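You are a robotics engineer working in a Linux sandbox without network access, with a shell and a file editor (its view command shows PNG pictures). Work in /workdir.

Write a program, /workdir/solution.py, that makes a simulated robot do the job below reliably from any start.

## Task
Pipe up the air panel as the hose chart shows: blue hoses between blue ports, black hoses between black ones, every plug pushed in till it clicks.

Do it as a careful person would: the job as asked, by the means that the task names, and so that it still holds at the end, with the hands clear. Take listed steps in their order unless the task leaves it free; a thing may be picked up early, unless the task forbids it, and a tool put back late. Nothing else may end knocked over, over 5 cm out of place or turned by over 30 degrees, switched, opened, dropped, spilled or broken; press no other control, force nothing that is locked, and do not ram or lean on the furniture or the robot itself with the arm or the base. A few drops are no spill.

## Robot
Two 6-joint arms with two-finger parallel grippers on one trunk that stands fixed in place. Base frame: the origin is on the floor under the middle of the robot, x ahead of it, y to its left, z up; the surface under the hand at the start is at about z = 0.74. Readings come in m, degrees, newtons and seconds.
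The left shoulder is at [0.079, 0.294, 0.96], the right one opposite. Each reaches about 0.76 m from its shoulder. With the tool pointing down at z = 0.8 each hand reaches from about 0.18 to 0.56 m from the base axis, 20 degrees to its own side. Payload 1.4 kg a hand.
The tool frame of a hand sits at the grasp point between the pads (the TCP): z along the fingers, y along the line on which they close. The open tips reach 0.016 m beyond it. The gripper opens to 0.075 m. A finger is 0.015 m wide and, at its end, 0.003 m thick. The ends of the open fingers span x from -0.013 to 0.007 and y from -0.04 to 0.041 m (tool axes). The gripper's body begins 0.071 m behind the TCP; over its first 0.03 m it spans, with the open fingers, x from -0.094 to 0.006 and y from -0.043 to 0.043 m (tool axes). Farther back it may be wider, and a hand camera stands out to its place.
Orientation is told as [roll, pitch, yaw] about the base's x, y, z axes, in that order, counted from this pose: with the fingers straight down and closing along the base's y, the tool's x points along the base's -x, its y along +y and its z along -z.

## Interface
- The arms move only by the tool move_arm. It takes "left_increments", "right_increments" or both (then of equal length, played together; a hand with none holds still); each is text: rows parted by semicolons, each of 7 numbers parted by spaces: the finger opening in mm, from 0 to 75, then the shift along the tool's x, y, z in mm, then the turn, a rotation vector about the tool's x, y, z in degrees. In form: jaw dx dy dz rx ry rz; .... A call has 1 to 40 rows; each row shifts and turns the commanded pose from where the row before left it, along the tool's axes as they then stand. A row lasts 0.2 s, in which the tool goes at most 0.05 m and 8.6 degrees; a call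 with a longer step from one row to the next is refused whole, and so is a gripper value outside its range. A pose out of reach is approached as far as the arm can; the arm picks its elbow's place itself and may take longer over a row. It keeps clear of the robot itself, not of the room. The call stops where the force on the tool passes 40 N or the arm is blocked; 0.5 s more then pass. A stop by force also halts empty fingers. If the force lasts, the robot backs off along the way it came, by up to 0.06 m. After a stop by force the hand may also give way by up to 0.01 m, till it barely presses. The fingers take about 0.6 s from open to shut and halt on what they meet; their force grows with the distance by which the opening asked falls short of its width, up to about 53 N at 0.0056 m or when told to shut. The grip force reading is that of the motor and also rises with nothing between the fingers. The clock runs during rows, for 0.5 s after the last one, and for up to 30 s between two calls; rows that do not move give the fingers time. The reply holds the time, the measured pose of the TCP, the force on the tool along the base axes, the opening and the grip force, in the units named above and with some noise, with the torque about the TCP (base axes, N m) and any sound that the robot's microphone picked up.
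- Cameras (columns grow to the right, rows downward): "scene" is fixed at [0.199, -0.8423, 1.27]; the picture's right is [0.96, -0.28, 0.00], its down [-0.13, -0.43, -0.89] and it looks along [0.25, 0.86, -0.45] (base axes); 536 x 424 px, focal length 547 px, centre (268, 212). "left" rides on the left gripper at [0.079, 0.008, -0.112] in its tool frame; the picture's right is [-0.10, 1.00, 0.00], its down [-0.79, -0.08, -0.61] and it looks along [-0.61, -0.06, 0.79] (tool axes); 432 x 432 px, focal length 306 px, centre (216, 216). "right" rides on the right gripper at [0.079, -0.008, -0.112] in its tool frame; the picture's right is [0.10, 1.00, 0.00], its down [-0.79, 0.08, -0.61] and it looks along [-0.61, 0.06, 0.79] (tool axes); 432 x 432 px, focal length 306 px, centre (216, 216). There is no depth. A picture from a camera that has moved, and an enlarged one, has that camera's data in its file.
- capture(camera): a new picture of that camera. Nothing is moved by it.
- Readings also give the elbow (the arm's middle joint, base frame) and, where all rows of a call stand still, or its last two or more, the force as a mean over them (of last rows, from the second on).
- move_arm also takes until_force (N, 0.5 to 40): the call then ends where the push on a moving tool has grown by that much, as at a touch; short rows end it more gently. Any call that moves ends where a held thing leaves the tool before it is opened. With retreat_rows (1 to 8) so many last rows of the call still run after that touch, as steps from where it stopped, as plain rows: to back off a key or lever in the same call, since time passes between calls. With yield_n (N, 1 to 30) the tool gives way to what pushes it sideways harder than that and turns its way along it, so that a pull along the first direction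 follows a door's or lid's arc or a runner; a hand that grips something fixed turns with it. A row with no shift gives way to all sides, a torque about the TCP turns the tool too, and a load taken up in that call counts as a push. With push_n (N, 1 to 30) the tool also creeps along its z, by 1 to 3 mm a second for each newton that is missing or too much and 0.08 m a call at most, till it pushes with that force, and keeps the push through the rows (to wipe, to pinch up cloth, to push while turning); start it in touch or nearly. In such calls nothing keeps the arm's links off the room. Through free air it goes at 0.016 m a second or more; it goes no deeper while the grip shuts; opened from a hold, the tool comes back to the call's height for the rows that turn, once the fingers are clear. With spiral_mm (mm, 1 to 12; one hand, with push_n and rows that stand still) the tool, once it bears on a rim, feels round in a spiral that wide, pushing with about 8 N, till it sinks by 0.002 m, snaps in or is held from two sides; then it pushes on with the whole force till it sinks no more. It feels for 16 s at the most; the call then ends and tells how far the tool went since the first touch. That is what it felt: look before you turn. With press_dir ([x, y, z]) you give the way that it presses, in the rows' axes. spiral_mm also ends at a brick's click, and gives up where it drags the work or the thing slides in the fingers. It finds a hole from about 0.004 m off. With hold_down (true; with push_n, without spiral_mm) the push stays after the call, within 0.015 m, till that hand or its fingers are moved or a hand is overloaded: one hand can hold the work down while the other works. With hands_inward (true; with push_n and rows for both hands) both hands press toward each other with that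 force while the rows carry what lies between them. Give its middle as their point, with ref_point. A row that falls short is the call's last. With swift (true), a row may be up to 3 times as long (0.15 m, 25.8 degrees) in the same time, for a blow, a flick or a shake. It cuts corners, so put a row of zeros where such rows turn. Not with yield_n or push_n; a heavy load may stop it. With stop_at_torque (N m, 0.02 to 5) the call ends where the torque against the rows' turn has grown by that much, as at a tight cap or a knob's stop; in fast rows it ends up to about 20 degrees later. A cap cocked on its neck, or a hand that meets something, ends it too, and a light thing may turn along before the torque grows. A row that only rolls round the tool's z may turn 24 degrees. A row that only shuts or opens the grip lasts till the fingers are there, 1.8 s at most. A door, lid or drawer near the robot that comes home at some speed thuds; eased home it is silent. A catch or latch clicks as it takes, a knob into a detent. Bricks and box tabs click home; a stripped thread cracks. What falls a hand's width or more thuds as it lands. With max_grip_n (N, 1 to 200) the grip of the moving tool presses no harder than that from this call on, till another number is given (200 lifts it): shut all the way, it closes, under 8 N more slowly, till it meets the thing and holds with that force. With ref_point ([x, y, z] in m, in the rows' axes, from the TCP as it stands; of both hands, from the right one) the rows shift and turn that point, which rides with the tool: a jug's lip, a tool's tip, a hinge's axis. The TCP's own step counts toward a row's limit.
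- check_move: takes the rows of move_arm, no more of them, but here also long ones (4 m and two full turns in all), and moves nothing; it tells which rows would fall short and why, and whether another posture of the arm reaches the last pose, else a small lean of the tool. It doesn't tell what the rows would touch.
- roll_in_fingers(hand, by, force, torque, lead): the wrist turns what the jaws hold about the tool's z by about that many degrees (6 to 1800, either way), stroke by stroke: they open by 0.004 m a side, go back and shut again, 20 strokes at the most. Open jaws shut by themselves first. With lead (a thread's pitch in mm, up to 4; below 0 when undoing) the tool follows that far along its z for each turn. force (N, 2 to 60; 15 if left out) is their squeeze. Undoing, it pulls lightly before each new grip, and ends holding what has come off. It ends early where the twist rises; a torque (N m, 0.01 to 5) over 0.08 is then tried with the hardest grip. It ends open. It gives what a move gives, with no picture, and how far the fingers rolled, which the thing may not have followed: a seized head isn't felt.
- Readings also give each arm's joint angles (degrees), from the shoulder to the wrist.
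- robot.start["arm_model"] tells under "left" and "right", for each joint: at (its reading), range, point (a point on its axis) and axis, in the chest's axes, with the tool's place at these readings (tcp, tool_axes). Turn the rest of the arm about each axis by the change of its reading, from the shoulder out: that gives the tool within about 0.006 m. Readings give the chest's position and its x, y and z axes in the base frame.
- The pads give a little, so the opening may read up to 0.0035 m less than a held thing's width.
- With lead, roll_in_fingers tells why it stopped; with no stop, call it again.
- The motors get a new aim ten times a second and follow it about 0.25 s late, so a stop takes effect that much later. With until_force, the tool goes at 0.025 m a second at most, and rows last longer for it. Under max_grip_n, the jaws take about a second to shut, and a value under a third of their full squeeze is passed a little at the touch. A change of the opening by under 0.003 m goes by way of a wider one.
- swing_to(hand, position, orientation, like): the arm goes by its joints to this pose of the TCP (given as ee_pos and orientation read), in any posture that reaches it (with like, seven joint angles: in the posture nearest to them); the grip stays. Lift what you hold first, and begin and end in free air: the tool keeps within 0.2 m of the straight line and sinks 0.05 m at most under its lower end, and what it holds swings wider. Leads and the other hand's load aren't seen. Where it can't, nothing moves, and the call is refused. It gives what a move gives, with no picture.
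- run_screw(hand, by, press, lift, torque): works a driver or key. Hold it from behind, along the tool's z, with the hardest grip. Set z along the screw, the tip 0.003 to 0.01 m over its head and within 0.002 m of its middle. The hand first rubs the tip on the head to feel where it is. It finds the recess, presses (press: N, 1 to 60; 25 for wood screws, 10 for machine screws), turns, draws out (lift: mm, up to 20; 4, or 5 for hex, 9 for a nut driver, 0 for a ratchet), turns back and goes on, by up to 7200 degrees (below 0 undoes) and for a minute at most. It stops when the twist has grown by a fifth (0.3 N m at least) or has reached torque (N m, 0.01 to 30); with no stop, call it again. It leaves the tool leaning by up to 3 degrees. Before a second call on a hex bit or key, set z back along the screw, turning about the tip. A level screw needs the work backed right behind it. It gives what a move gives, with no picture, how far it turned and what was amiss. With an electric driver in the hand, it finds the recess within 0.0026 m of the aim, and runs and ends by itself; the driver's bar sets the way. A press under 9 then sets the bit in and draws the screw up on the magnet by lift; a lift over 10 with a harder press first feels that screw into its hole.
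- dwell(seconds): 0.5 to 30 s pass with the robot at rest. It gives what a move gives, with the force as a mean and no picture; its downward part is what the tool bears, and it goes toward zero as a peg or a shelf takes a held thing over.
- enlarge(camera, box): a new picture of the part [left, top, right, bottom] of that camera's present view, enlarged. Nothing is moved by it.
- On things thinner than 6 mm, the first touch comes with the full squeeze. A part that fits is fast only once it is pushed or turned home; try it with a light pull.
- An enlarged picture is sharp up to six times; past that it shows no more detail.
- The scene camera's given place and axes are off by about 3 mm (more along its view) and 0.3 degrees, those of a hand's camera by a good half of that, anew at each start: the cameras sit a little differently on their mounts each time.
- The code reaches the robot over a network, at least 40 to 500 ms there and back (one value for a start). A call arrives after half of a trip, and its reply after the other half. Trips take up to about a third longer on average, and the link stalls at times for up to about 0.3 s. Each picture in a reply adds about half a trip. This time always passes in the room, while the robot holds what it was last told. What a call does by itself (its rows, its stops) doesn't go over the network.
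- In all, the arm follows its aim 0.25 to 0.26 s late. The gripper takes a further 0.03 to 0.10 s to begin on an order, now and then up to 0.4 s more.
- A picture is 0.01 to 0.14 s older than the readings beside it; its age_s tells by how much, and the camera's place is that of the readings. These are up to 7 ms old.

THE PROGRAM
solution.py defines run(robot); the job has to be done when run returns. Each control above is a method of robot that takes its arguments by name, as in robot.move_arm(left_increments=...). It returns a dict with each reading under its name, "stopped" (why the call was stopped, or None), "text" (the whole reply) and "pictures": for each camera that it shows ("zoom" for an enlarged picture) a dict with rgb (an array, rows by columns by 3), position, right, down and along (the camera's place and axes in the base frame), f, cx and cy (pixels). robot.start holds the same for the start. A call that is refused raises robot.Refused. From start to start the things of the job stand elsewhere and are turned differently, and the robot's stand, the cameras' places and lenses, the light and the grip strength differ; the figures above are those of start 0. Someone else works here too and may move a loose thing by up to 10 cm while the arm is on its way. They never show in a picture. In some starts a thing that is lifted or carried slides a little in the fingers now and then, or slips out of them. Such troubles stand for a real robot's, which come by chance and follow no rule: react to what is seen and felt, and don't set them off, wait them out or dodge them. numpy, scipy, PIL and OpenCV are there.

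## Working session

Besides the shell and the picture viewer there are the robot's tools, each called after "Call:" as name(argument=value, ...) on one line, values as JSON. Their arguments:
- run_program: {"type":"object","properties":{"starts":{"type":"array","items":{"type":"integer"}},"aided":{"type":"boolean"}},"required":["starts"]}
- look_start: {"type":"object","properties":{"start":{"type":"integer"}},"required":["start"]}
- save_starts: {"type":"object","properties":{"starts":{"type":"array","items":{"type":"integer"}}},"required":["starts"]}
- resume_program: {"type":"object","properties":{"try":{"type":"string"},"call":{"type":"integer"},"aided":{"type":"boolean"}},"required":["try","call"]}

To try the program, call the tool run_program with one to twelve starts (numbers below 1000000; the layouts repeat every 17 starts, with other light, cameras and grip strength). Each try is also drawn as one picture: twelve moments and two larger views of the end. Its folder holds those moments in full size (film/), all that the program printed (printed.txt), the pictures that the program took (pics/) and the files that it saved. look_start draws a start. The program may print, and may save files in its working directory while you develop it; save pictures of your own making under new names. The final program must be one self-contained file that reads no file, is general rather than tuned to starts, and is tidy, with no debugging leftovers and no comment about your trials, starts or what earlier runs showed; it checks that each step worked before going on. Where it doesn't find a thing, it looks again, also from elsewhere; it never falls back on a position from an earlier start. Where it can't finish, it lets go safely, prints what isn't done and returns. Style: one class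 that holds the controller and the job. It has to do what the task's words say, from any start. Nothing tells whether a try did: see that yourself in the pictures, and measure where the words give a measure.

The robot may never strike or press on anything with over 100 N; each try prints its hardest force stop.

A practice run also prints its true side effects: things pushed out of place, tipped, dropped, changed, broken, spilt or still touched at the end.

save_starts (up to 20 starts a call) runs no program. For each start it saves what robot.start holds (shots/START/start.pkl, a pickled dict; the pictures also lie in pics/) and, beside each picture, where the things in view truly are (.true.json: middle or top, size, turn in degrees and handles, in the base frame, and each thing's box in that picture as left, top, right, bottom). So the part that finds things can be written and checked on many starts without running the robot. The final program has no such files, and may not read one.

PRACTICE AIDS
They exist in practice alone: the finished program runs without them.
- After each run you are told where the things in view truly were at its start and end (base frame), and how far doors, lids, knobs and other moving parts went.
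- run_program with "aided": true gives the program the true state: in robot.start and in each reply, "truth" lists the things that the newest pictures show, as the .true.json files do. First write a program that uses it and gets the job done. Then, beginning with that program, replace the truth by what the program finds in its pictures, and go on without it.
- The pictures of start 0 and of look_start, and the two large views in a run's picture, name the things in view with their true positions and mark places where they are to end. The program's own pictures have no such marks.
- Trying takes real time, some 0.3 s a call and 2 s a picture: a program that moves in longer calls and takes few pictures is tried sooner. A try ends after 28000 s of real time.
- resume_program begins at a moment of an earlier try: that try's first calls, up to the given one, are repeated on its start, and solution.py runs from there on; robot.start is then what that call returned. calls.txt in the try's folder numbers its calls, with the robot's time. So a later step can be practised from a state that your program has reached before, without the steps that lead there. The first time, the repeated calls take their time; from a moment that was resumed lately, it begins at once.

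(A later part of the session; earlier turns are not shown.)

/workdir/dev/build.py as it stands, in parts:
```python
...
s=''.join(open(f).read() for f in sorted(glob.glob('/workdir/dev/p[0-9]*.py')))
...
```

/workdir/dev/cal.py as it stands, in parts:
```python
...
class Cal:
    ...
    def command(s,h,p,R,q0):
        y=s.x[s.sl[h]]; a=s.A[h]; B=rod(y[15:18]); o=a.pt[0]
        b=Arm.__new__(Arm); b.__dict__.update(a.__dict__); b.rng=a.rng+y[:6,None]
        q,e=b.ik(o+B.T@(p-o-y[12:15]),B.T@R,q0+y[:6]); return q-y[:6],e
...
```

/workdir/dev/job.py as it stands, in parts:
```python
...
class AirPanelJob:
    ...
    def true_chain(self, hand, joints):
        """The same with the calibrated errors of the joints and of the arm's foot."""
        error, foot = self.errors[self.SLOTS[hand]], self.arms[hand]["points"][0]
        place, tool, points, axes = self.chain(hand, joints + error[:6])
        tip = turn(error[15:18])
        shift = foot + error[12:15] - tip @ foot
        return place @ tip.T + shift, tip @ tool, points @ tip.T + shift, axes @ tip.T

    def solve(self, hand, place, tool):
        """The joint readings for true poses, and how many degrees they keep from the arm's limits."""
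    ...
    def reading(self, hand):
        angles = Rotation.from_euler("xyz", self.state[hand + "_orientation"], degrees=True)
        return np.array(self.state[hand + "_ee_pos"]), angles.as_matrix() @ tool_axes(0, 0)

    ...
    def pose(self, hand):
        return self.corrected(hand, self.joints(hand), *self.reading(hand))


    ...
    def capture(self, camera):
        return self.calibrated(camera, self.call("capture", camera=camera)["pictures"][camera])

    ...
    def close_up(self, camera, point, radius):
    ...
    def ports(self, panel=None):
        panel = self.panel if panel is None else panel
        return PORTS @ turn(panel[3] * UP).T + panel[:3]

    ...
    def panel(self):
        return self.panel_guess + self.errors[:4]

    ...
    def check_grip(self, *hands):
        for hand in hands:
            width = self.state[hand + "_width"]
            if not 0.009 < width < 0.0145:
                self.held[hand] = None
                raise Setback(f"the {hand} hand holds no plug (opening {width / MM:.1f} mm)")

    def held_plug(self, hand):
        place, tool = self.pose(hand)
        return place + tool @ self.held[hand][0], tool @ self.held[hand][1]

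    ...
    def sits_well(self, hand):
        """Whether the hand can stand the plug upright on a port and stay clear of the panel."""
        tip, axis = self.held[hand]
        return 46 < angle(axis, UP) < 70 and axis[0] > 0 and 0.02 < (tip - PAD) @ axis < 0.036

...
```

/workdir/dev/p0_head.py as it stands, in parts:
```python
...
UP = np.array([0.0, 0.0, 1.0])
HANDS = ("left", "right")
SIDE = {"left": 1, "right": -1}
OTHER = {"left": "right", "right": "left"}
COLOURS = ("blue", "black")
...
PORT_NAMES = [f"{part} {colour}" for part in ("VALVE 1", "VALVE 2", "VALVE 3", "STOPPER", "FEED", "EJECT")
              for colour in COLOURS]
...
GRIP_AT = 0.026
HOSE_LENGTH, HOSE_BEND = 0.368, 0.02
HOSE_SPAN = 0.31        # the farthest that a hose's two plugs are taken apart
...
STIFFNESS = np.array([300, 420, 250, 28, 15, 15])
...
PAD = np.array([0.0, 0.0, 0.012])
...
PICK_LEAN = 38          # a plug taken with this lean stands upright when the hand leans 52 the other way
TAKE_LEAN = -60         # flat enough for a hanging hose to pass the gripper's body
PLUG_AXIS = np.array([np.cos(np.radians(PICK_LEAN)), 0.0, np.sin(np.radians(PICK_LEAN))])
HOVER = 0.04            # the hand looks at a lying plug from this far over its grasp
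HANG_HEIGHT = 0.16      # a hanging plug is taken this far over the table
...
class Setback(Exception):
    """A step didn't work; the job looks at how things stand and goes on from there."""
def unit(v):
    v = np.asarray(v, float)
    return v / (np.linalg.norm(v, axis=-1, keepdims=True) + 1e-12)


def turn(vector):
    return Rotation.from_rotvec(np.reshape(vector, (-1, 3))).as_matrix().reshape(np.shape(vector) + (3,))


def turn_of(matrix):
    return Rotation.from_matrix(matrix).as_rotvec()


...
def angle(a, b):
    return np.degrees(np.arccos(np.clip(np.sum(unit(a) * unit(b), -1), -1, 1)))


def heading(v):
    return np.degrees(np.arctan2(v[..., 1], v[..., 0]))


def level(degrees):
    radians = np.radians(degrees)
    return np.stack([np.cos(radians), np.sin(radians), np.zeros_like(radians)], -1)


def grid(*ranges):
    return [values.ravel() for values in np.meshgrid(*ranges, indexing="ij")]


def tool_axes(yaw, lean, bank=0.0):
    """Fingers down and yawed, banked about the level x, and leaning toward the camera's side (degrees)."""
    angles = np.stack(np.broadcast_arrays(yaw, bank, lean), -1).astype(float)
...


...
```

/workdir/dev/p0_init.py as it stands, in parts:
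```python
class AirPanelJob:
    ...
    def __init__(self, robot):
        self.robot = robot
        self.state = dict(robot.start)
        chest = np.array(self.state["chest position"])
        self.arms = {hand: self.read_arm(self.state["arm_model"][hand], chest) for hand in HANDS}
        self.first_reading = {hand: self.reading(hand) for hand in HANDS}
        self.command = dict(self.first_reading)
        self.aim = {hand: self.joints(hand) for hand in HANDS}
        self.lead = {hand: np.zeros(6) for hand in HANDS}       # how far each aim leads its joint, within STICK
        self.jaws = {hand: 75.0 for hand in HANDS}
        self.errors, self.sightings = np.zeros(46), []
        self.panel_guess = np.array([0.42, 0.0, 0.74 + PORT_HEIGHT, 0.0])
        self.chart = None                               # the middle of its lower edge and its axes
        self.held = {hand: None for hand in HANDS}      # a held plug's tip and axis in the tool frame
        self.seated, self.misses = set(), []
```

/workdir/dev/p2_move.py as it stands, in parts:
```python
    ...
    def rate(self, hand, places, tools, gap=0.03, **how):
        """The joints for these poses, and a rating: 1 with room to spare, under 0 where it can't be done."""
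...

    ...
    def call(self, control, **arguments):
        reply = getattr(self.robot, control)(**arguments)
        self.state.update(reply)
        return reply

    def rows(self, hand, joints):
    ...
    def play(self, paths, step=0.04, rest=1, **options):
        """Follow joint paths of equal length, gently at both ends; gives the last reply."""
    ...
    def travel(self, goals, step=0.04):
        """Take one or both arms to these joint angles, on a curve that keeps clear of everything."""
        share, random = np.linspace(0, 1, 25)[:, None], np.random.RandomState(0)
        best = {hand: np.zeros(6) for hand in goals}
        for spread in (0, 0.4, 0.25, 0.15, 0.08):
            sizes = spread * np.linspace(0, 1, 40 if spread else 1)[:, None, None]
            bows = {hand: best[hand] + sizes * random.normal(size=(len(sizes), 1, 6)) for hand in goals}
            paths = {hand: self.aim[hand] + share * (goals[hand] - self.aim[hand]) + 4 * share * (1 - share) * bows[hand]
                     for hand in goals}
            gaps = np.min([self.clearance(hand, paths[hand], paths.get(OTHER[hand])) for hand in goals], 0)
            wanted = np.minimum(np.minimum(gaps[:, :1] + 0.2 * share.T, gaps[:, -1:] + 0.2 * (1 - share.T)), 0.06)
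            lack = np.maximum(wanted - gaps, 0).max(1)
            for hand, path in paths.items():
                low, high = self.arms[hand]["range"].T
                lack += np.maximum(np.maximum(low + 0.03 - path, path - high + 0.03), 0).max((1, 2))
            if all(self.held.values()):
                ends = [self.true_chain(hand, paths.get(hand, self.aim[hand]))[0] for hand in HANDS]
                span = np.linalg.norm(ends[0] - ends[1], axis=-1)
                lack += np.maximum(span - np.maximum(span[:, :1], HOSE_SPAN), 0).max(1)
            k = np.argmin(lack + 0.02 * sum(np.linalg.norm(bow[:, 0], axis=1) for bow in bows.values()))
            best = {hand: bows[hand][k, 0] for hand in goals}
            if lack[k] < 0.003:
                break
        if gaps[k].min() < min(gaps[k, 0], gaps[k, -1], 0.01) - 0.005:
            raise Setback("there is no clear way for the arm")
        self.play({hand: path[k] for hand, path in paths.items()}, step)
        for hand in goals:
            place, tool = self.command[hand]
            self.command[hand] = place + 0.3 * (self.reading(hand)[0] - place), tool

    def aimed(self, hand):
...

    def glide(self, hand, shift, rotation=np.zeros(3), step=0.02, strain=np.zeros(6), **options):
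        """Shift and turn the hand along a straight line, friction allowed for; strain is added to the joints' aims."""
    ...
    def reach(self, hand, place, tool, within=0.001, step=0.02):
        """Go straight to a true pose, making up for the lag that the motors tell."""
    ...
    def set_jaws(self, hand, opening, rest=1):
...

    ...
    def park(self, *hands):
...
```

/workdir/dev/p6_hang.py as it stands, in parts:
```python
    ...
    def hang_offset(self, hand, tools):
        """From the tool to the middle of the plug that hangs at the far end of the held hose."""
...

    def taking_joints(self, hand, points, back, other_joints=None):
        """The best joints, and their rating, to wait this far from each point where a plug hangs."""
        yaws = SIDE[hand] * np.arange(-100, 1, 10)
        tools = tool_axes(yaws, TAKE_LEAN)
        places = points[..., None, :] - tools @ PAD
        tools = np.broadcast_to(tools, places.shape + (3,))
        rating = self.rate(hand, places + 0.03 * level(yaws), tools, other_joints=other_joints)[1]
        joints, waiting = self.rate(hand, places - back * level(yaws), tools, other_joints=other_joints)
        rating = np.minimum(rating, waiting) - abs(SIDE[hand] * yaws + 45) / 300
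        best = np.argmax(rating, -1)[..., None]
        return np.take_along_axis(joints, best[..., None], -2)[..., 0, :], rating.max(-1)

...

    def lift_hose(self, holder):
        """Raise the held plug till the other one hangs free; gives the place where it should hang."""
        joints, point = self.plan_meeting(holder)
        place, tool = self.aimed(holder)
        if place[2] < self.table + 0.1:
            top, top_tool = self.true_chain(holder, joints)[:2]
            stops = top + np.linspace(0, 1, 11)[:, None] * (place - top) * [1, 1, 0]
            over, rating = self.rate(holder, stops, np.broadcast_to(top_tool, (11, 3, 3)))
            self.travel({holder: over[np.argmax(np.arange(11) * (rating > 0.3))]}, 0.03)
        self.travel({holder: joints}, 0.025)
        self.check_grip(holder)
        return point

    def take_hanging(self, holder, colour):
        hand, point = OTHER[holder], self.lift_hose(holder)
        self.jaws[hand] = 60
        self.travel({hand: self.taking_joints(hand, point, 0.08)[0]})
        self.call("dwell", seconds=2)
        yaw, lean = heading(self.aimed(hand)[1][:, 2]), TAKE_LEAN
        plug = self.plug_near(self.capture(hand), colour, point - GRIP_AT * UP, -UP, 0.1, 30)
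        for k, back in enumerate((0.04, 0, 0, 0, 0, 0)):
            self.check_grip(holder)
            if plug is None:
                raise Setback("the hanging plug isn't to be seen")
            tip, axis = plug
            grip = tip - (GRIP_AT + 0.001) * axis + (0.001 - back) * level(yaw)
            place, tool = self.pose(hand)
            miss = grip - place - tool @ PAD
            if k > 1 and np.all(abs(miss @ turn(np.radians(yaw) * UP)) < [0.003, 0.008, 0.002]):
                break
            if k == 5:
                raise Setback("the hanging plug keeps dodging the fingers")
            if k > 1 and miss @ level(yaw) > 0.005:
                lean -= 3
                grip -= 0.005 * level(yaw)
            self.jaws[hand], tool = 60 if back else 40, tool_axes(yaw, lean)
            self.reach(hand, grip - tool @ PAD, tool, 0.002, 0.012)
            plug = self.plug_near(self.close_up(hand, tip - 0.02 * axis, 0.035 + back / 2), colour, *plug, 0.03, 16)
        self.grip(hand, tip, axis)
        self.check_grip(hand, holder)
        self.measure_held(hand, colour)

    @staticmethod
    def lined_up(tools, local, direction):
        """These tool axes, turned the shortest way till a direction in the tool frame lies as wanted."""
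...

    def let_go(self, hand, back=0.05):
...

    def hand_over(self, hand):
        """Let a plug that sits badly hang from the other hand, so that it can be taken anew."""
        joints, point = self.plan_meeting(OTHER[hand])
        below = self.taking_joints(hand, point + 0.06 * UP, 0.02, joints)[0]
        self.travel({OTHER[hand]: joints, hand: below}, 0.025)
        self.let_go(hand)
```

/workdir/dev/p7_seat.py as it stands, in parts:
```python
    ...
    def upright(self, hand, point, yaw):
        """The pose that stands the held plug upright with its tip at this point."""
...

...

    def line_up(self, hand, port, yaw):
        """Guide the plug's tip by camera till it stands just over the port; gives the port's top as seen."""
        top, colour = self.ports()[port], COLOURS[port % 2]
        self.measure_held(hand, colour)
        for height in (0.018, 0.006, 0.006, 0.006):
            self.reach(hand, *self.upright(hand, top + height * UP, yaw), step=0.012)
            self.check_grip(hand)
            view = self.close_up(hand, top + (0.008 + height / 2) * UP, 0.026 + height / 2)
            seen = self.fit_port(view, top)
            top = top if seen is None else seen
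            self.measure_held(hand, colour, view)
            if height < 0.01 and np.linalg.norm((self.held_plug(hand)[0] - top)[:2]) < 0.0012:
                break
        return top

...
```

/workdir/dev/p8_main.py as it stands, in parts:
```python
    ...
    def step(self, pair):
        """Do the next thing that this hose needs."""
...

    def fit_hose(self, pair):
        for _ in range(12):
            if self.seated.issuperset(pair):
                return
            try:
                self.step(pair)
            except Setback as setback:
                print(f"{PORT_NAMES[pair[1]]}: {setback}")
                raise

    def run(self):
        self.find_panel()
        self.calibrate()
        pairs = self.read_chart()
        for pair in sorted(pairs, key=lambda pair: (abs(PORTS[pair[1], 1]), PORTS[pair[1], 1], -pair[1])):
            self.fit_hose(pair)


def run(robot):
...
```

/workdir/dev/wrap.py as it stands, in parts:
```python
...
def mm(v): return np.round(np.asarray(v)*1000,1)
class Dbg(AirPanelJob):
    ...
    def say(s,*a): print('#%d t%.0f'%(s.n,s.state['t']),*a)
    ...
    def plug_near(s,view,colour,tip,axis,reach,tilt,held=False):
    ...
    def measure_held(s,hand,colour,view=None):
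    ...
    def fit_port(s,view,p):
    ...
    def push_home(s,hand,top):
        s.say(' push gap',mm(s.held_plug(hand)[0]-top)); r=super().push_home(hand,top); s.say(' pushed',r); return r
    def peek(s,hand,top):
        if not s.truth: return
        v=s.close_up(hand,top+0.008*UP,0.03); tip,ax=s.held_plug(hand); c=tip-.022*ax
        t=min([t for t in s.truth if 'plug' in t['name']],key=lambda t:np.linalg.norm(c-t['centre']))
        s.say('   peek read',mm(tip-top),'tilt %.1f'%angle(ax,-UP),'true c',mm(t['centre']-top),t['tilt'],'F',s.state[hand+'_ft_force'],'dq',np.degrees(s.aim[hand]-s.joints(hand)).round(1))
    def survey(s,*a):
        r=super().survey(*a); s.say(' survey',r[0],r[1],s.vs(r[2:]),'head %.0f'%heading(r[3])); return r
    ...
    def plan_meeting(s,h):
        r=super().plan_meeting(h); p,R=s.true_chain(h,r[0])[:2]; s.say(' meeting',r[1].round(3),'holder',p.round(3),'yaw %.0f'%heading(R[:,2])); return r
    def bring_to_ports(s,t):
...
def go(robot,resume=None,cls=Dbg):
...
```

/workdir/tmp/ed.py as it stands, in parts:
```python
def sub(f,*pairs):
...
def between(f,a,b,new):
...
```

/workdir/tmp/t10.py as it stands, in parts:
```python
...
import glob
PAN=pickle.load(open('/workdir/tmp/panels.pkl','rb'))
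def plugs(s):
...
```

```bash
cd /workdir && cat > tmp/e.py <<'EOF'
import sys; sys.path.insert(0,'/workdir/tmp')
from ed import *
sub('p0_head.py','HOSE_LENGTH, HOSE_BEND = 0.368, 0.02','HOSE_LENGTH, HOSE_BEND = 0.354, 0.032',
'''TAKE_LEAN = -60         # flat enough for a hanging hose to pass the gripper's body
PLUG_AXIS = np.array([np.cos(np.radians(PICK_LEAN)), 0.0, np.sin(np.radians(PICK_LEAN))])
''','''TAKE_LEAN = -60         # flat enough for a hanging hose to pass the gripper's body
''')
sub('p0_init.py','self.seated, self.misses = set(), []','self.seated, self.misses, self.clicks = set(), [], 0')
sub('p2_move.py','''        self.state.update(reply)
''','''        self.state.update(reply)
        self.clicks += "snap" in str(reply.get("heard"))
''',
'''            place, tool = self.command[hand]
            self.command[hand] = place + 0.3 * (self.reading(hand)[0] - place), tool
''','''            (place, tool), (read_place, read_tool) = self.command[hand], self.reading(hand)
            self.command[hand] = place + 0.4 * (read_place - place), turn(0.4 * turn_of(read_tool @ tool.T)) @ tool
''')
between('p6_hang.py','    def taking_joints','    def lift_hose','''    def taking_joints(self, hand, points, back, axis=-UP, other_joints=None):
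        """The best joints, and their rating, to wait this far from each point where a plug hangs."""
        yaws, tilt = SIDE[hand] * np.arange(-100, 1, 10), self.lined_up(np.eye(3), -UP, axis)
        tools, ahead = tilt @ tool_axes(yaws, TAKE_LEAN), level(yaws) @ tilt.T
        places = points[..., None, :] - tools @ PAD
        tools = np.broadcast_to(tools, places.shape + (3,))
        rating = self.rate(hand, places + 0.02 * ahead, tools, other_joints=other_joints)[1]
        joints, waiting = self.rate(hand, places - back * ahead, tools, other_joints=other_joints)
        rating = np.minimum(rating, waiting) - abs(SIDE[hand] * yaws + 45) / 300
        best = np.argmax(rating, -1)[..., None]
        return np.take_along_axis(joints, best[..., None], -2)[..., 0, :], rating.max(-1)

    def plan_meeting(self, holder):
        """The holder's joints for dangling the free plug where the other hand can take it, and that place."""
        along, across = grid(np.arange(-0.08, 0.07, 0.02), np.arange(-0.05, 0.24, 0.02))
        points = np.column_stack([self.panel[0] + along, self.panel[1] + SIDE[holder] * across,
                                  np.full(len(along), self.table + HANG_HEIGHT)])
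        yaw, lean, roll = grid(np.arange(-60, 31, 15), np.arange(-95, -44, 10), np.arange(-120, 121, 20))
        tools = tool_axes(SIDE[holder] * yaw, lean) @ turn(np.outer(np.radians(roll), UP))
        places = points[:, None] - self.hang_offset(holder, tools)
        joints, margin = self.solve(holder, places, np.broadcast_to(tools, places.shape + (3,)))
        axis = self.held[holder][1]
        falls_clear = np.minimum(tools[:, 2] @ np.cross(axis, [0, -np.sign(axis[0]), 0]), 0.3)
        bend = np.maximum(angle(tools @ axis, UP) - 60, 0) / (200 if self.sits_well(holder) else 70)
        holding = np.minimum((margin - 3) / 12, 1) + falls_clear - bend - abs(yaw + 20) / 300
        holding -= 0.1 * abs(joints[..., 5] - self.aim[holder][5])
        joints = joints[range(len(points)), holding.argmax(1)]
        taking = self.taking_joints(OTHER[holder], points, 0.08, other_joints=joints[:, None])[1]
        best = np.argmax(np.minimum(holding.max(1), taking) + 2 * across - 2 * abs(along + 0.04))
        return joints[best], points[best]

''')
between('p6_hang.py','    def take_hanging','    @staticmethod\n    def lined_up','''    def find_hanging(self, hand, colour, point):
        """Wait near where a plug should hang and look for it, also from farther back; gives its tip and axis."""
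        for back, rise in ((0.08, 0), (0.12, 0.04), (0.12, -0.02)):
            self.travel({hand: self.taking_joints(hand, point + rise * UP, back)[0]})
            self.call("dwell", seconds=2)
            plug = self.plug_near(self.capture(hand), colour, point + (rise - GRIP_AT) * UP, -UP, 0.1, 40)
            if plug:
                return plug
        raise Setback("the hanging plug isn't to be seen")

    def take_hanging(self, holder, colour):
        hand, point = OTHER[holder], self.lift_hose(holder)
        self.jaws[hand] = 60
        tip, axis = self.find_hanging(hand, colour, point)
        if self.taking_joints(hand, tip - GRIP_AT * axis, 0.05, axis)[1] < 0.3:
            self.glide(holder, np.minimum(point - tip + GRIP_AT * axis, [1, 1, 0]), step=0.01)
            tip, axis = self.find_hanging(hand, colour, point)
        self.travel({hand: self.taking_joints(hand, tip - GRIP_AT * axis, 0.05, axis)[0]}, 0.02)
        slant, tool = np.radians(-TAKE_LEAN), self.aimed(hand)[1]
        for k in range(7):
            self.check_grip(holder)
            view = self.close_up(hand, tip - 0.02 * axis, 0.035 if k else 0.055)
            plug = self.plug_near(view, colour, tip, axis, 0.03, 16)
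            if plug is None:
                raise Setback("the hanging plug was lost from sight")
            tip, axis = plug
            ahead = unit(np.cross(axis, np.cross(tool[:, 2], axis)))
            grip = tip - GRIP_AT * axis + 0.001 * (ahead - axis)
            miss = grip - self.pose(hand)[0] - self.pose(hand)[1] @ PAD
            if k and np.all(np.abs([miss @ ahead, miss @ tool[:, 1], miss @ axis]) < [0.003, 0.007, 0.0025]):
                self.grip(hand, tip, axis)
                self.check_grip(hand, holder)
                self.measure_held(hand, colour)
                return
            if k > 1 and miss @ ahead > 0.005:
                slant, grip = slant + 0.05, grip - 0.005 * ahead
            wanted = self.lined_up(tool, [np.sin(slant), 0, np.cos(slant)], axis)
            if self.rate(hand, grip - wanted @ PAD, wanted)[1] > 0:
                tool = wanted
            self.jaws[hand] = 40
            self.reach(hand, grip - tool @ PAD, tool, 0.002, 0.012)
        raise Setback("the hanging plug keeps dodging the fingers")

''')
sub('p6_hang.py','point + 0.06 * UP, 0.02, joints)','point + 0.06 * UP, 0.02, other_joints=joints)')
between('p7_seat.py','    def line_up','','''    def line_up(self, hand, port, yaw, offset):
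        """Guide the plug's tip by camera till it stands just over the port; gives the point aimed at."""
        colour, tops = COLOURS[port % 2], [self.ports()[port]]
        top = tops[0]
        self.measure_held(hand, colour)
        for look, height in enumerate((0.018, 0.007, 0.007, 0.007)):
            self.reach(hand, *self.upright(hand, top + offset + height * UP, yaw), step=0.012)
            self.check_grip(hand)
            view = self.close_up(hand, top + (0.008 + height / 2) * UP, 0.026 + height / 2)
            seen = self.fit_port(view, top)
            if seen is not None:
                tops.append(seen)
                top = np.median(tops + [seen], axis=0)
            self.measure_held(hand, colour, view)
            if look and np.linalg.norm((self.held_plug(hand)[0] - top - offset)[:2]) < 0.0013:
                break
        return top + offset

    def press(self, hand, force, shift):
        """Add a force straight down through the plug's tip, by the joints' aims, while the hand shifts."""
        _, _, points, axes = self.true_chain(hand, self.joints(hand))
        strain = force * (np.cross(self.held_plug(hand)[0] - points, axes) @ UP) / STIFFNESS
        self.glide(hand, shift, step=0.005, strain=strain)

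    def push_home(self, hand, top):
        """Lower the plug into the port and press till it clicks; tells whether it is fast."""
        clicks = self.clicks
        self.glide(hand, top - 0.005 * UP - self.held_plug(hand)[0], step=0.004)
        slack, depth = self.aim[hand] - self.joints(hand), self.held_plug(hand)[0][2]
        for force in (6, 5, 4, 4, 4, 4):
            if self.clicks > clicks:
                break
            tip = self.held_plug(hand)[0]
            self.press(hand, force, 0.7 * (top - tip) * [1, 1, 0] + (tip[2] - depth) * UP)
            depth = tip[2]
        self.play({hand: np.array([self.aim[hand], self.joints(hand) + slack])}, step=0.01)
        if self.clicks > clicks:
            return True
        self.glide(hand, 0.008 * UP, step=0.005)
        if self.held_plug(hand)[0][2] < top[2] - 0.003:
            self.press(hand, -7, np.zeros(3))
            if self.held_plug(hand)[0][2] < top[2] - 0.003:
                self.press(hand, 7, -0.005 * UP)
                return True
        self.glide(hand, 0.012 * UP, step=0.005)
        return False

    def seat(self, hand, port, yaw):
        for ahead in (0, -0.0015, 0.002, -0.003):
            if self.push_home(hand, self.line_up(hand, port, yaw, ahead * level(yaw))):
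                self.seated.add(port)
                self.let_go(hand)
                self.park(hand)
                return
            if not self.sits_well(hand):
                break
        raise Setback(f"the plug doesn't click into {PORT_NAMES[port]}")

''')
between('p8_main.py','    def fit_hose','    def run(','''    def back_off(self):
        """Draw the empty hands out of the way after a setback."""
        for hand in HANDS:
            if not self.held[hand]:
                if self.jaws[hand] < 28:
                    self.set_jaws(hand, 28)
                place, tool = self.aimed(hand)
                if self.rate(hand, place - 0.04 * tool[:, 2], tool)[1] > 0:
                    self.glide(hand, -0.04 * tool[:, 2])
                self.park(hand)

    def fit_hose(self, pair):
        setbacks, shaken = 0, False
        while not self.seated.issuperset(pair):
            try:
                if shaken:
                    shaken = False
                    self.back_off()
                self.step(pair)
            except Setback as setback:
                print(f"{PORT_NAMES[pair[1]]}: {setback}")
                setbacks, shaken = setbacks + 1, True
                if setbacks > 3:
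                    raise

''')
sub('p8_main.py','''            self.fit_hose(pair)
''','''            self.fit_hose(pair)
        self.park(*HANDS)
''')
between('wrap.py','    def peek','    def survey','')
sub('wrap.py',"s.say(' push gap',mm(s.held_plug(hand)[0]-top)); r=super().push_home(hand,top); s.say(' pushed',r); return r",
"""g=s.held_plug(hand)[0]-top; n=s.n; T=s.true_plug(s.held_plug(hand)); r=super().push_home(hand,top); o=''
        if r and s.truth:
            s.capture(hand); U=s.true_plug(s.held_plug(hand)); yaw=heading(s.pose(hand)[1][:,2]); o='true miss (ahead,left) %s tilt %s'%(mm((T['centre']-g-np.array(U['centre']))@turn(np.radians(yaw)*UP))[:2],T['tilt'])
        s.say(' pushed',hand,r,'calls',s.n-n,'gap',mm(g),o); return r
    def true_plug(s,plug):
        c=plug[0]-0.022*plug[1]; T=[t for t in s.truth if 'plug' in t['name']]
        return min(T,key=lambda t:np.linalg.norm(c-t['centre'])) if T else None""",
"'yaw %.0f'%heading(R[:,2])","'yaw %.0f'%heading(R[:,2]),'bend %.0f'%angle(R@s.held[h][1],UP)")
EOF
python3 tmp/e.py && python3 dev/build.py && cat > solution.py <<'EOF'
import sys; sys.path.insert(0,'/workdir/dev')
import wrap
def run(robot): wrap.go(robot)
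EOF
cat > tmp/sum.sh <<'EOF'
#!/bin/bash
# short summary of the latest batch (or of the given run number)
n=${1:-$(ls /workdir/runs | tail -1 | cut -c1-3)}
for d in /workdir/runs/${n}_*; do echo "== $(basename $d)"; grep -v "^#[0-9]* t[0-9]*  \|STEP\|^  \|snap$" $d/log.txt | cut -c1-170; grep "!!" $d/log.txt | grep -v "None snap$" | cut -c1-200;  grep "pushed.*False" $d/log.txt | cut -c1-120; done
EOF
chmod +x tmp/sum.sh
```

```text
(no output)
```

Call:
run_program(starts=[0,2,5], aided=true)

```text
start 0: the program ran to its end; ended at 644 s after 383 calls; force stops 0; side effects: black hose a is still touched; black hose b is still touched; black hose is still touched; picture: runs/018_start0/film.png
truly, at the start (base frame, m): blue air hose middle [0.416, 0.358, 0.744]; blue hose plug middle [0.385, 0.253, 0.746], turned -6.0 degrees; blue hose plug middle [0.423, 0.247, 0.746], turned -3.0 degrees; black air hose middle [0.295, -0.293, 0.742]; black hose plug middle [0.316, -0.184, 0.746], turned -22.0 degrees; black hose plug middle [0.353, -0.199, 0.746], turned -22.0 degrees; blue air hose middle [0.448, 0.381, 0.744]; blue hose plug middle [0.467, 0.271, 0.747], turned 9.0 degrees; blue hose plug middle [0.505, 0.285, 0.746], turned 22.0 degrees; black air hose middle [0.466, -0.337, 0.743]; black hose plug middle [0.46, -0.226, 0.746], turned -6.0 degrees; black hose plug middle [0.5, -0.231, 0.746], turned -4.0 degrees; blue air hose middle [0.669, 0.364, 0.743]; blue hose plug middle [0.592, 0.285, 0.746], turned 142.0 degrees; blue hose plug middle [0.625, 0.263, 0.746], turned 144.0 degrees; black air hose middle [0.634, -0.32, 0.743]
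truly, at the end (base frame, m): blue air hose middle [0.512, 0.084, 0.904]; blue hose plug middle [0.53, 0.03, 0.808], turned 138.0 degrees; blue hose plug middle [0.45, 0.115, 0.807], turned 140.0 degrees; black air hose middle [0.545, -0.045, 0.838]; black hose plug middle [0.576, -0.075, 0.808], turned 52.0 degrees; black hose plug middle [0.45, 0.013, 0.808], turned 50.0 degrees; blue air hose middle [0.443, 0.316, 0.745]; blue hose plug middle [0.543, 0.295, 0.747], turned 62.0 degrees; blue hose plug middle [0.545, 0.261, 0.747], turned -19.0 degrees; black air hose middle [0.53, 0.011, 0.823]; black hose plug middle [0.575, 0.029, 0.807], turned 54.0 degrees; black hose plug middle [0.45, 0.081, 0.807], turned 21.0 degrees; blue air hose middle [0.528, -0.021, 0.84]; blue hose plug middle [0.451, 0.047, 0.808], turned -29.0 degrees; blue hose plug middle [0.53, -0.075, 0.807], turned 104.0 degrees; black air hose middle [0.404, 0.299, 1.215]

start 2: the program ran to its end; ended at 816 s after 514 calls; force stops 2, the hardest at 47 N; side effects: blue hose b is still touched; blue hose is still touched; picture: runs/018_start2/film.png
truly, at the start (base frame, m): blue air hose middle [0.315, 0.281, 0.743]; blue hose plug middle [0.358, 0.18, 0.746], turned -146.0 degrees; blue hose plug middle [0.392, 0.202, 0.746], turned -147.0 degrees; black air hose middle [0.395, -0.355, 0.743]; black hose plug middle [0.378, -0.246, 0.746], turned 0.0 degrees; black hose plug middle [0.418, -0.247, 0.746], turned 2.0 degrees; blue air hose middle [0.508, 0.303, 0.743]; blue hose plug middle [0.468, 0.2, 0.746], turned 165.0 degrees; blue hose plug middle [0.507, 0.192, 0.746], turned 167.0 degrees; black air hose middle [0.508, -0.37, 0.743]; black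 hose plug middle [0.457, -0.271, 0.746], turned 19.0 degrees; black hose plug middle [0.495, -0.26, 0.746], turned 21.0 degrees; blue air hose middle [0.607, 0.313, 0.743]; blue hose plug middle [0.578, 0.206, 0.746], turned 170.0 degrees; blue hose plug middle [0.618, 0.203, 0.746], turned 173.0 degrees; black air hose middle [0.565, -0.331, 0.743]
truly, at the end (base frame, m): blue air hose middle [0.409, -0.253, 1.111]; blue hose plug middle [0.415, -0.257, 0.961], turned -14.0 degrees; blue hose plug middle [0.418, -0.19, 1.264], turned -24.0 degrees; black air hose middle [0.545, -0.105, 0.798]; black hose plug middle [0.45, -0.037, 0.807], turned 65.0 degrees; black hose plug middle [0.599, -0.057, 0.757], turned -109.0 degrees; blue air hose middle [0.53, 0.096, 0.808]; blue hose plug middle [0.465, 0.143, 0.747], turned -170.0 degrees; blue hose plug middle [0.53, -0.02, 0.808], turned 119.0 degrees; black air hose middle [0.506, 0.028, 0.862]; black hose plug middle [0.451, -0.09, 0.796], turned 126.0 degrees; black hose plug middle [0.575, 0.085, 0.807], turned 54.0 degrees; blue air hose middle [0.51, -0.078, 0.857]; blue hose plug middle [0.481, -0.032, 0.772], turned -160.0 degrees; blue hose plug middle [0.53, -0.125, 0.807], turned 150.0 degrees; black air hose middle [0.526, -0.038, 0.812]

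start 5: the program ran to its end; ended at 867 s after 479 calls; force stops 0; side effects: none; picture: runs/018_start5/film.png
truly, at the start (base frame, m): blue air hose middle [0.312, 0.273, 0.743]; blue hose plug middle [0.32, 0.162, 0.746], turned -169.0 degrees; blue hose plug middle [0.359, 0.172, 0.746], turned -167.0 degrees; black air hose middle [0.326, -0.268, 0.743]; black hose plug middle [0.308, -0.158, 0.746], turned 0.0 degrees; black hose plug middle [0.348, -0.159, 0.746], turned 3.0 degrees; blue air hose middle [0.418, 0.308, 0.743]; blue hose plug middle [0.434, 0.198, 0.746], turned -165.0 degrees; blue hose plug middle [0.472, 0.211, 0.746], turned -163.0 degrees; black air hose middle [0.466, -0.344, 0.743]; black hose plug middle [0.475, -0.233, 0.746], turned -13.0 degrees; black hose plug middle [0.514, -0.243, 0.746], turned -11.0 degrees; blue air hose middle [0.646, 0.188, 0.743]; blue hose plug middle [0.662, 0.078, 0.746], turned -166.0 degrees; blue hose plug middle [0.7, 0.091, 0.746], turned -164.0 degrees; black air hose middle [0.601, -0.344, 0.743]
truly, at the end (base frame, m): blue air hose middle [0.524, -0.031, 0.88]; blue hose plug middle [0.529, -0.124, 0.807], turned 155.0 degrees; blue hose plug middle [0.45, -0.003, 0.807], turned 177.0 degrees; black air hose middle [0.538, -0.023, 0.888]; black hose plug middle [0.575, 0.085, 0.807], turned 26.0 degrees; black hose plug middle [0.451, -0.105, 0.807], turned 52.0 degrees; blue air hose middle [0.5, -0.05, 0.852]; blue hose plug middle [0.53, -0.02, 0.808], turned 118.0 degrees; blue hose plug middle [0.45, 0.065, 0.81], turned 129.0 degrees; black air hose middle [0.529, -0.032, 0.817]; black hose plug middle [0.575, -0.02, 0.807], turned 40.0 degrees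; black hose plug middle [0.45, 0.031, 0.807], turned 48.0 degrees; blue air hose middle [0.646, 0.188, 0.743]; blue hose plug middle [0.662, 0.078, 0.746], turned -166.0 degrees; blue hose plug middle [0.7, 0.091, 0.746], turned -164.0 degrees; black air hose middle [0.522, -0.122, 0.824]
```

```bash
cd /workdir; tmp/sum.sh | grep -v "meeting\|grip\|at ports"
```

```text
== 018_start0
#28 t56 chart [(4, 6), (0, 8), (2, 10), (5, 7), (1, 9), (3, 11)] panel [0.4449 0.0289 0.7968 0.0022] [12, 7, 6, 11, 11, 12, 6, 11, 9, 10, 11]
EJECT blue: a pose is out of reach
Traceback (most recent call last):
Refused: row 1 steps farther than a row can; nothing moved
#382 t644 END seated [0, 1, 2, 3, 8, 9, 10, 11]
#207 t345  pushed left False calls 10 gap [-2.4 -0.3  7.7] 
== 018_start2
#28 t53 chart [(4, 6), (0, 8), (2, 10), (5, 7), (1, 9), (3, 11)] panel [ 0.4483 -0.0217  0.7965 -0.005 ] [12, 9, 12, 10, 11, 12, 7, 7, 11, 11, 12]
FEED blue: the move was stopped: stopped in row 5 (left hand): the force on the tool passed its limit at 40 N (the readings are from after the stop); the commanded pose i
FEED blue: the move was stopped: stopped in row 7 (left hand): the force on the tool passed its limit at 47 N (the readings are from after the stop); the commanded pose i
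STOPPER blue: the hanging plug isn't to be seen
STOPPER blue: the hanging plug isn't to be seen
STOPPER blue: the hanging plug isn't to be seen
STOPPER blue: the hanging plug isn't to be seen
Traceback (most recent call last):
job.Setback: the hanging plug isn't to be seen
#514 t816 END seated [0, 1, 2, 3, 5, 7, 8, 9, 10, 11]
#127 t204   !! move_arm stopped in row 5 (left hand): the force on the tool passed its limit at 40 N (the readings are from after the stop); the commanded pose is now the measured one None
#153 t240   !! move_arm stopped in row 7 (left hand): the force on the tool passed its limit at 47 N (the readings are from after the stop); the commanded pose is now the measured one pop
#236 t369  pushed right False calls 10 gap [-0.2  0.9  7.4] 
#317 t485  pushed left False calls 10 gap [ 3.2 -0.2  7.1] 
== 018_start5
#28 t63 chart [(4, 6), (0, 8), (2, 10), (5, 7), (1, 9), (3, 11)] panel [ 0.4446 -0.0247  0.797  -0.0058] [12, 9, 11, 9, 12, 11, 7, 7, 10, 12, 12]
STOPPER blue: no loose blue plug is to be seen within reach
STOPPER blue: no loose blue plug is to be seen within reach
STOPPER blue: no loose blue plug is to be seen within reach
STOPPER blue: no loose blue plug is to be seen within reach
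Traceback (most recent call last):
job.Setback: no loose blue plug is to be seen within reach
#479 t867 END seated [0, 1, 2, 3, 5, 7, 8, 9, 10, 11]
#299 t533  pushed right False calls 10 gap [ 0.1 -0.6  6.6] 
```

```bash
cd /workdir && grep -v "held \(left\|right\) True\|   port\|hanging c" runs/018_start2/log.txt | cut -c1-150 | head -110; sed -n '118,156p' runs/018_start2/calls.log | cut -c1-170
```

```text
#28 t53 chart [(4, 6), (0, 8), (2, 10), (5, 7), (1, 9), (3, 11)] panel [ 0.4483 -0.0217  0.7965 -0.005 ] [12, 9, 12, 10, 11, 12, 7, 7, 11, 11, 12]
#28 t53 STEP (1, 9) held [] seated []
#30 t57  survey right [180  38   0] c [ 0.526 -0.227  0.747] err [30.7 32.9  1.5] tilt 90/90 head 96
#40 t68  grip right c [ 0.527 -0.229  0.745] err [29.9 31.1 -1.6] tilt 90/91 w 0.0115
#42 t70 STEP (1, 9) held ['right'] seated []
#42 t70  meeting [ 0.408 -0.252  0.901] holder [ 0.395 -0.202  1.268] yaw 45 bend 79
#53 t96  grip left c [ 0.416 -0.26   0.899] err [ -1.5 -13.  152.7] tilt 2/90 w 0.0115
#54 t96 STEP (1, 9) held ['left', 'right'] seated []
#55 t102  at ports {'left': 1, 'right': 9} {'left': -47, 'right': 47}
#63 t111   !! move_arm None snap
#65 t112  pushed left True calls 5 gap [1.1 0.  7.1] true miss (ahead,left) [-0.7 -0.8] tilt 90
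#69 t120   held right False tip [16.7 -0.9 33.1] ang 38.2 side -1.9 out 26.2 off 6.2 c [ 0.575 -0.021  0.872] err [  68.2 -213.4  126. ] tilt 1/90
#78 t130   !! move_arm None snap
#80 t132  pushed right True calls 5 gap [-0.3 -0.4  7.1] true miss (ahead,left) [ 0.5 -0. ] tilt 90
#83 t139 STEP (0, 8) held [] seated [1, 9]
#85 t143  survey left [180  38   0] c [0.468 0.198 0.747] err [-0.1 -2.4  1.5] tilt 90/90 head -104
#92 t152  grip left c [0.467 0.2   0.746] err [-0.6 -0.2 -1.3] tilt 90/90 w 0.0115
#94 t154 STEP (0, 8) held ['left'] seated [1, 9]
#94 t154  meeting [0.408 0.208 0.901] holder [0.422 0.152 1.255] yaw -15 bend 92
#105 t177  grip right c [0.429 0.223 0.911] err [ 3.8 -2.5  2.8] tilt 2/2 w 0.0116
#106 t177 STEP (0, 8) held ['left', 'right'] seated [1, 9]
#107 t184  at ports {'left': 0, 'right': 8} {'left': -54, 'right': 12}
#127 t204   !! move_arm stopped in row 5 (left hand): the force on the tool passed its limit at 40 N (the readings are from after the stop); the comma
FEED blue: the move was stopped: stopped in row 5 (left hand): the force on the tool passed its limit at 40 N (the readings are from after the stop); 
#127 t204 STEP (0, 8) held ['left', 'right'] seated [1, 9]
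#128 t209  at ports {'left': 0, 'right': 8} {'left': -54, 'right': 12}
#148 t228   !! move_arm None snap
#150 t230  pushed left True calls 6 gap [ 0.9 -0.8  7.8] true miss (ahead,left) [ 0.2 -0.1] tilt 0
#153 t240   !! move_arm stopped in row 7 (left hand): the force on the tool passed its limit at 47 N (the readings are from after the stop); the comma
FEED blue: the move was stopped: stopped in row 7 (left hand): the force on the tool passed its limit at 47 N (the readings are from after the stop); 
#155 t244 STEP (0, 8) held ['right'] seated [0, 1, 9]
#156 t247  at ports {'right': 8} {'right': 12}
#168 t261   !! move_arm None snap
#170 t262  pushed right True calls 6 gap [ 0.1 -0.8  7.8] true miss (ahead,left) [0.  0.8] tilt 0
#173 t272 STEP (3, 11) held [] seated [0, 1, 8, 9]
#175 t276  survey right [180  38   0] c [ 0.412 -0.249  0.747] err [-6.3 -2.3  1.5] tilt 90/90 head 88
#183 t285  grip right c [ 0.411 -0.249  0.745] err [-5.8 -1.6 -1.6] tilt 90/90 w 0.0116
#185 t287 STEP (3, 11) held ['right'] seated [0, 1, 8, 9]
#185 t287  meeting [ 0.408 -0.252  0.901] holder [ 0.399 -0.203  1.267] yaw 45 bend 77
#197 t313  grip left c [ 0.413 -0.251  0.906] err [-1.   1.5  3.2] tilt 3/2 w 0.0117
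#198 t313 STEP (3, 11) held ['left', 'right'] seated [0, 1, 8, 9]
#199 t320  at ports {'left': 3, 'right': 11} {'left': -19, 'right': 47}
#209 t330   !! move_arm None snap
#211 t332  pushed left True calls 5 gap [ 0.5 -0.8  6.8] true miss (ahead,left) [ 0.5 -0.1] tilt 1
#236 t369  pushed right False calls 10 gap [-0.2  0.9  7.4] 
#263 t400  pushed right True calls 12 gap [-5.5 -6.4  8.9] true miss (ahead,left) [-4.9  8.8] tilt 2
#266 t407 STEP (2, 10) held [] seated [0, 1, 3, 8, 9, 11]
#268 t412  survey left [180  38 -12] c [0.576 0.203 0.747] err [-2.1 -2.7  1.5] tilt 90/90 head -96
#278 t423  grip left c [0.583 0.206 0.747] err [6.2 0.3 0. ] tilt 90/90 w 0.0108
#280 t425 STEP (2, 10) held ['left'] seated [0, 1, 3, 8, 9, 11]
#280 t425  meeting [0.408 0.208 0.901] holder [0.415 0.149 1.257] yaw -15 bend 93
#290 t449  grip right c [0.426 0.216 0.907] err [ 6.3 -3.8  2.3] tilt 4/4 w 0.0116
#291 t449 STEP (2, 10) held ['left', 'right'] seated [0, 1, 3, 8, 9, 11]
#292 t456  at ports {'left': 2, 'right': 10} {'left': -12, 'right': 47}
#317 t485  pushed left False calls 10 gap [ 3.2 -0.2  7.1] 
#344 t515  pushed left True calls 12 gap [-3.8  0.2  6.7] true miss (ahead,left) [-7.2 -0.9] tilt 10
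#357 t533   !! move_arm None snap
#359 t534  pushed right True calls 6 gap [0.4 0.6 7.1] true miss (ahead,left) [ 0.7 -0.2] tilt 1
#362 t542 STEP (5, 7) held [] seated [0, 1, 2, 3, 8, 9, 10, 11]
#364 t546  survey right [180  38   0] c [ 0.451 -0.272  0.747] err [-5.9 -0.4  1.5] tilt 90/90 head 108
#371 t554  grip right c [ 0.45  -0.273  0.744] err [-4.7 -1.1 -2.5] tilt 90/90 w 0.0116
#373 t556 STEP (5, 7) held ['right'] seated [0, 1, 2, 3, 8, 9, 10, 11]
#373 t556  meeting [ 0.408 -0.252  0.901] holder [ 0.399 -0.202  1.266] yaw 45 bend 78
#384 t581  grip left c [ 0.419 -0.259  0.899] err [-1.2  1.7  1.3] tilt 2/3 w 0.0113
#385 t581 STEP (5, 7) held ['left', 'right'] seated [0, 1, 2, 3, 8, 9, 10, 11]
#386 t588  at ports {'left': 7, 'right': 5} {'left': -47, 'right': 47}
#398 t601   !! move_arm None snap
#400 t603  pushed left True calls 6 gap [-0.1 -0.1  5.6] true miss (ahead,left) [-0.8  0.8] tilt 1
#432 t641  pushed right True calls 12 gap [3.1 2.9 6.8] true miss (ahead,left) [-2.9 -1.1] tilt 2
#435 t649 STEP (4, 6) held [] seated [0, 1, 2, 3, 5, 7, 8, 9, 10, 11]
#439 t656  survey left [ 0 10  0] c [0.358 0.178 0.747] err [ 0.1 -2.2  1.5] tilt 90/90 head -56
#447 t669  grip left c [0.355 0.18  0.745] err [-3.   0.3 -1.1] tilt 90/90 w 0.0118
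#449 t671 STEP (4, 6) held ['left'] seated [0, 1, 2, 3, 5, 7, 8, 9, 10, 11]
#449 t671  meeting [0.408 0.208 0.901] holder [0.381 0.173 1.28 ] yaw -15 bend 58
#463 t698  grip right c [0.403 0.234 0.911] err [ 6.3 -4.   4.6] tilt 1/1 w 0.012
#464 t698 STEP (4, 6) held ['left', 'right'] seated [0, 1, 2, 3, 5, 7, 8, 9, 10, 11]
#464 t698  meeting [ 0.408 -0.252  0.901] holder [ 0.411 -0.2    1.266] yaw 30 bend 79
#468 t712 STEP (4, 6) held ['right'] seated [0, 1, 2, 3, 5, 7, 8, 9, 10, 11]
#468 t712  meeting [ 0.408 -0.252  0.901] holder [ 0.411 -0.2    1.266] yaw 30 bend 79
#472 t720   hanging None moved None
#475 t726   hanging None moved None
#478 t733   hanging None moved None
STOPPER blue: the hanging plug isn't to be seen
#480 t739 STEP (4, 6) held ['right'] seated [0, 1, 2, 3, 5, 7, 8, 9, 10, 11]
#480 t739  meeting [ 0.408 -0.252  0.901] holder [ 0.411 -0.2    1.266] yaw 30 bend 79
#484 t748   hanging None moved None
#487 t754   hanging None moved None
#490 t760   hanging None moved None
STOPPER blue: the hanging plug isn't to be seen
#492 t766 STEP (4, 6) held ['right'] seated [0, 1, 2, 3, 5, 7, 8, 9, 10, 11]
#492 t766  meeting [ 0.408 -0.252  0.901] holder [ 0.411 -0.2    1.266] yaw 30 bend 79
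#496 t775   hanging None moved None
#499 t782   hanging None moved None
#502 t788   hanging None moved None
STOPPER blue: the hanging plug isn't to be seen
#504 t794 STEP (4, 6) held ['right'] seated [0, 1, 2, 3, 5, 7, 8, 9, 10, 11]
#504 t794  meeting [ 0.408 -0.252  0.901] holder [ 0.411 -0.2    1.266] yaw 30 bend 79
#508 t803   hanging None moved None
#511 t810   hanging None moved None
#514 t816   hanging None moved None
STOPPER blue: the hanging plug isn't to be seen
Traceback (most recent call last):
  File "/workdir/dev/wrap.py", line 66, in go
    try: j.run()
         ~~~~~^^
  File "/workdir/dev/job.py", line 1195, in run
    self.fit_hose(pair)
    ~~~~~~~~~~~~~^^^^^^
  File "/workdir/dev/job.py", line 1183, in fit_hose
    self.step(pair)
118 193.5 move_arm | l [0.44  0.073 0.837] lag [ 51.4 -31.5  40. ] F [7.7, -6.0, 12.7] w 11.4 
119 193.5 enlarge 
120 194.7 move_arm | l [0.44  0.073 0.836] lag [ 55.  -28.8  41.4] F [4.7, -5.1, 14.9] w 11.4 
121 195.6 move_arm | l [0.439 0.073 0.837] lag [ 50.8 -26.5  38.4] F [5.9, -4.7, 10.3] w 11.4 
122 195.6 enlarge 
123 197.8 move_arm | l [0.443 0.068 0.828] lag [ 55.8 -30.6  45. ] F [7.4, -5.9, 16.8] w 11.4 
124 199.9 move_arm | l [0.438 0.073 0.825] lag [ 63.7 -39.2  49.2] F [8.1, -7.5, 17.2] w 11.4 
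125 201.4 move_arm | l [0.434 0.075 0.817] lag [ 68.8 -43.1  51.3] F [9.1, -6.7, 18.0] w 11.4 
126 203.0 move_arm | l [0.438 0.072 0.811] lag [ 72.  -47.3  57.3] F [-2.9, -0.8, 36.7] w 11.4 
127 204.5 move_arm | l [0.447 0.064 0.823] lag [ 91.7 -62.   79.8] F [1.2, -1.1, 6.2] w 11.4 
128 208.9 move_arm | l [0.44  0.08  0.869] lag [ -3.    7.3 -10.2] F [-1.7, 1.5, 2.7] w 11.4 | r [ 0.476 -0.041  0.832] lag [-42.7 -15.  -49.3] F [-5.3, -3.4, 1.6] w 11.6
129 208.9 enlarge 
130 210.4 move_arm | l [0.449 0.067 0.85 ] lag [-2.7  4.2 -7.8] F [-5.8, 1.2, 1.0] w 11.4 
131 211.3 move_arm | l [0.448 0.069 0.848] lag [-4.3  0.8 -6.7] F [-6.1, 1.6, 1.1] w 11.4 
132 212.3 move_arm | l [0.446 0.07  0.846] lag [ -5.7   1.2 -10.1] F [5.4, -1.2, -1.8] w 11.4 
133 212.3 enlarge 
134 213.9 move_arm | l [0.444 0.069 0.837] lag [-6.9  2.1 -8.8] F [4.0, -0.8, -0.7] w 11.4 
135 214.9 move_arm | l [0.444 0.07  0.835] lag [-4.2  1.2 -4.2] F [-2.1, 0.8, 3.8] w 11.4 
136 215.8 move_arm | l [0.445 0.069 0.835] lag [-2.9  0.3 -4. ] F [-4.0, 1.7, 1.7] w 11.4 
137 215.8 enlarge 
138 217.2 move_arm | l [0.441 0.072 0.836] lag [-1.5  2.7 -6.6] F [4.5, -2.5, -0.8] w 11.4 
139 218.3 move_arm | l [0.44  0.073 0.834] lag [2.2 0.9 0. ] F [-1.6, -0.3, 4.4] w 11.4 
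140 219.3 move_arm | l [0.44  0.072 0.834] lag [ 0.4 -1.1  0.7] F [-1.9, 0.6, 2.8] w 11.4 
141 219.3 enlarge 
142 220.3 move_arm | l [0.44  0.072 0.835] lag [ 1.  -1.7  0.3] F [0.1, -0.4, 0.0] w 11.4 
143 221.3 move_arm | l [0.44  0.072 0.834] lag [ 1.4 -1.9  1. ] F [0.6, -0.9, -1.1] w 11.4 
144 221.3 enlarge 
145 223.2 move_arm | l [0.443 0.072 0.825] lag [ 5.  -2.9  5.7] F [1.3, -0.8, 6.3] w 11.4 
146 224.9 move_arm | l [0.438 0.075 0.822] lag [13.7 -7.3 13.2] F [5.7, -2.8, 2.9] w 11.8 
147 226.7 move_arm | l [0.437 0.074 0.817] lag [ 20.6 -12.1  22. ] F [0.7, -0.1, 9.3] w 11.8 
148 228.2 move_arm | l [0.436 0.074 0.811] lag [ 25.2 -15.2  27.5] F [-2.2, 3.0, 15.2] w 11.8 snap
149 230.0 move_arm | l [0.438 0.073 0.814] lag [ 6.3 -3.8  7.9] F [0.7, 0.9, 6.3] w 11.8 
150 230.0 capture 
151 236.0 move_arm | l [0.438 0.072 0.814] lag [ 6.4 -4.7  8.5] F [-1.2, 1.1, 6.0] w 19.3 
152 237.8 move_arm | l [0.417 0.105 0.843] lag [13.8 -6.9 13.1] F [6.5, -6.2, 1.2] w 19.9 
153 239.8 move_arm | l [0.431 0.169 0.886] lag [ 136.1 -188.3 -158.1] F [0.0, -0.8, 2.0] w 21.9 pop
154 241.1 move_arm | l [0.417 0.185 0.916] lag [ 6.1 -6.7  4.3] F [5.4, -1.2, -0.4] w 22.8 
155 243.9 move_arm | l [0.306 0.362 1.032] lag [ 6.3  1.3 -8.2] F [0.7, -0.4, -3.3] w 28.1 
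156 247.1 move_arm | r [ 0.483 -0.021  0.84 ] lag [-36.    4.8 -40.1] F [-4.5, -4.2, 1.0] w 11.6 
```

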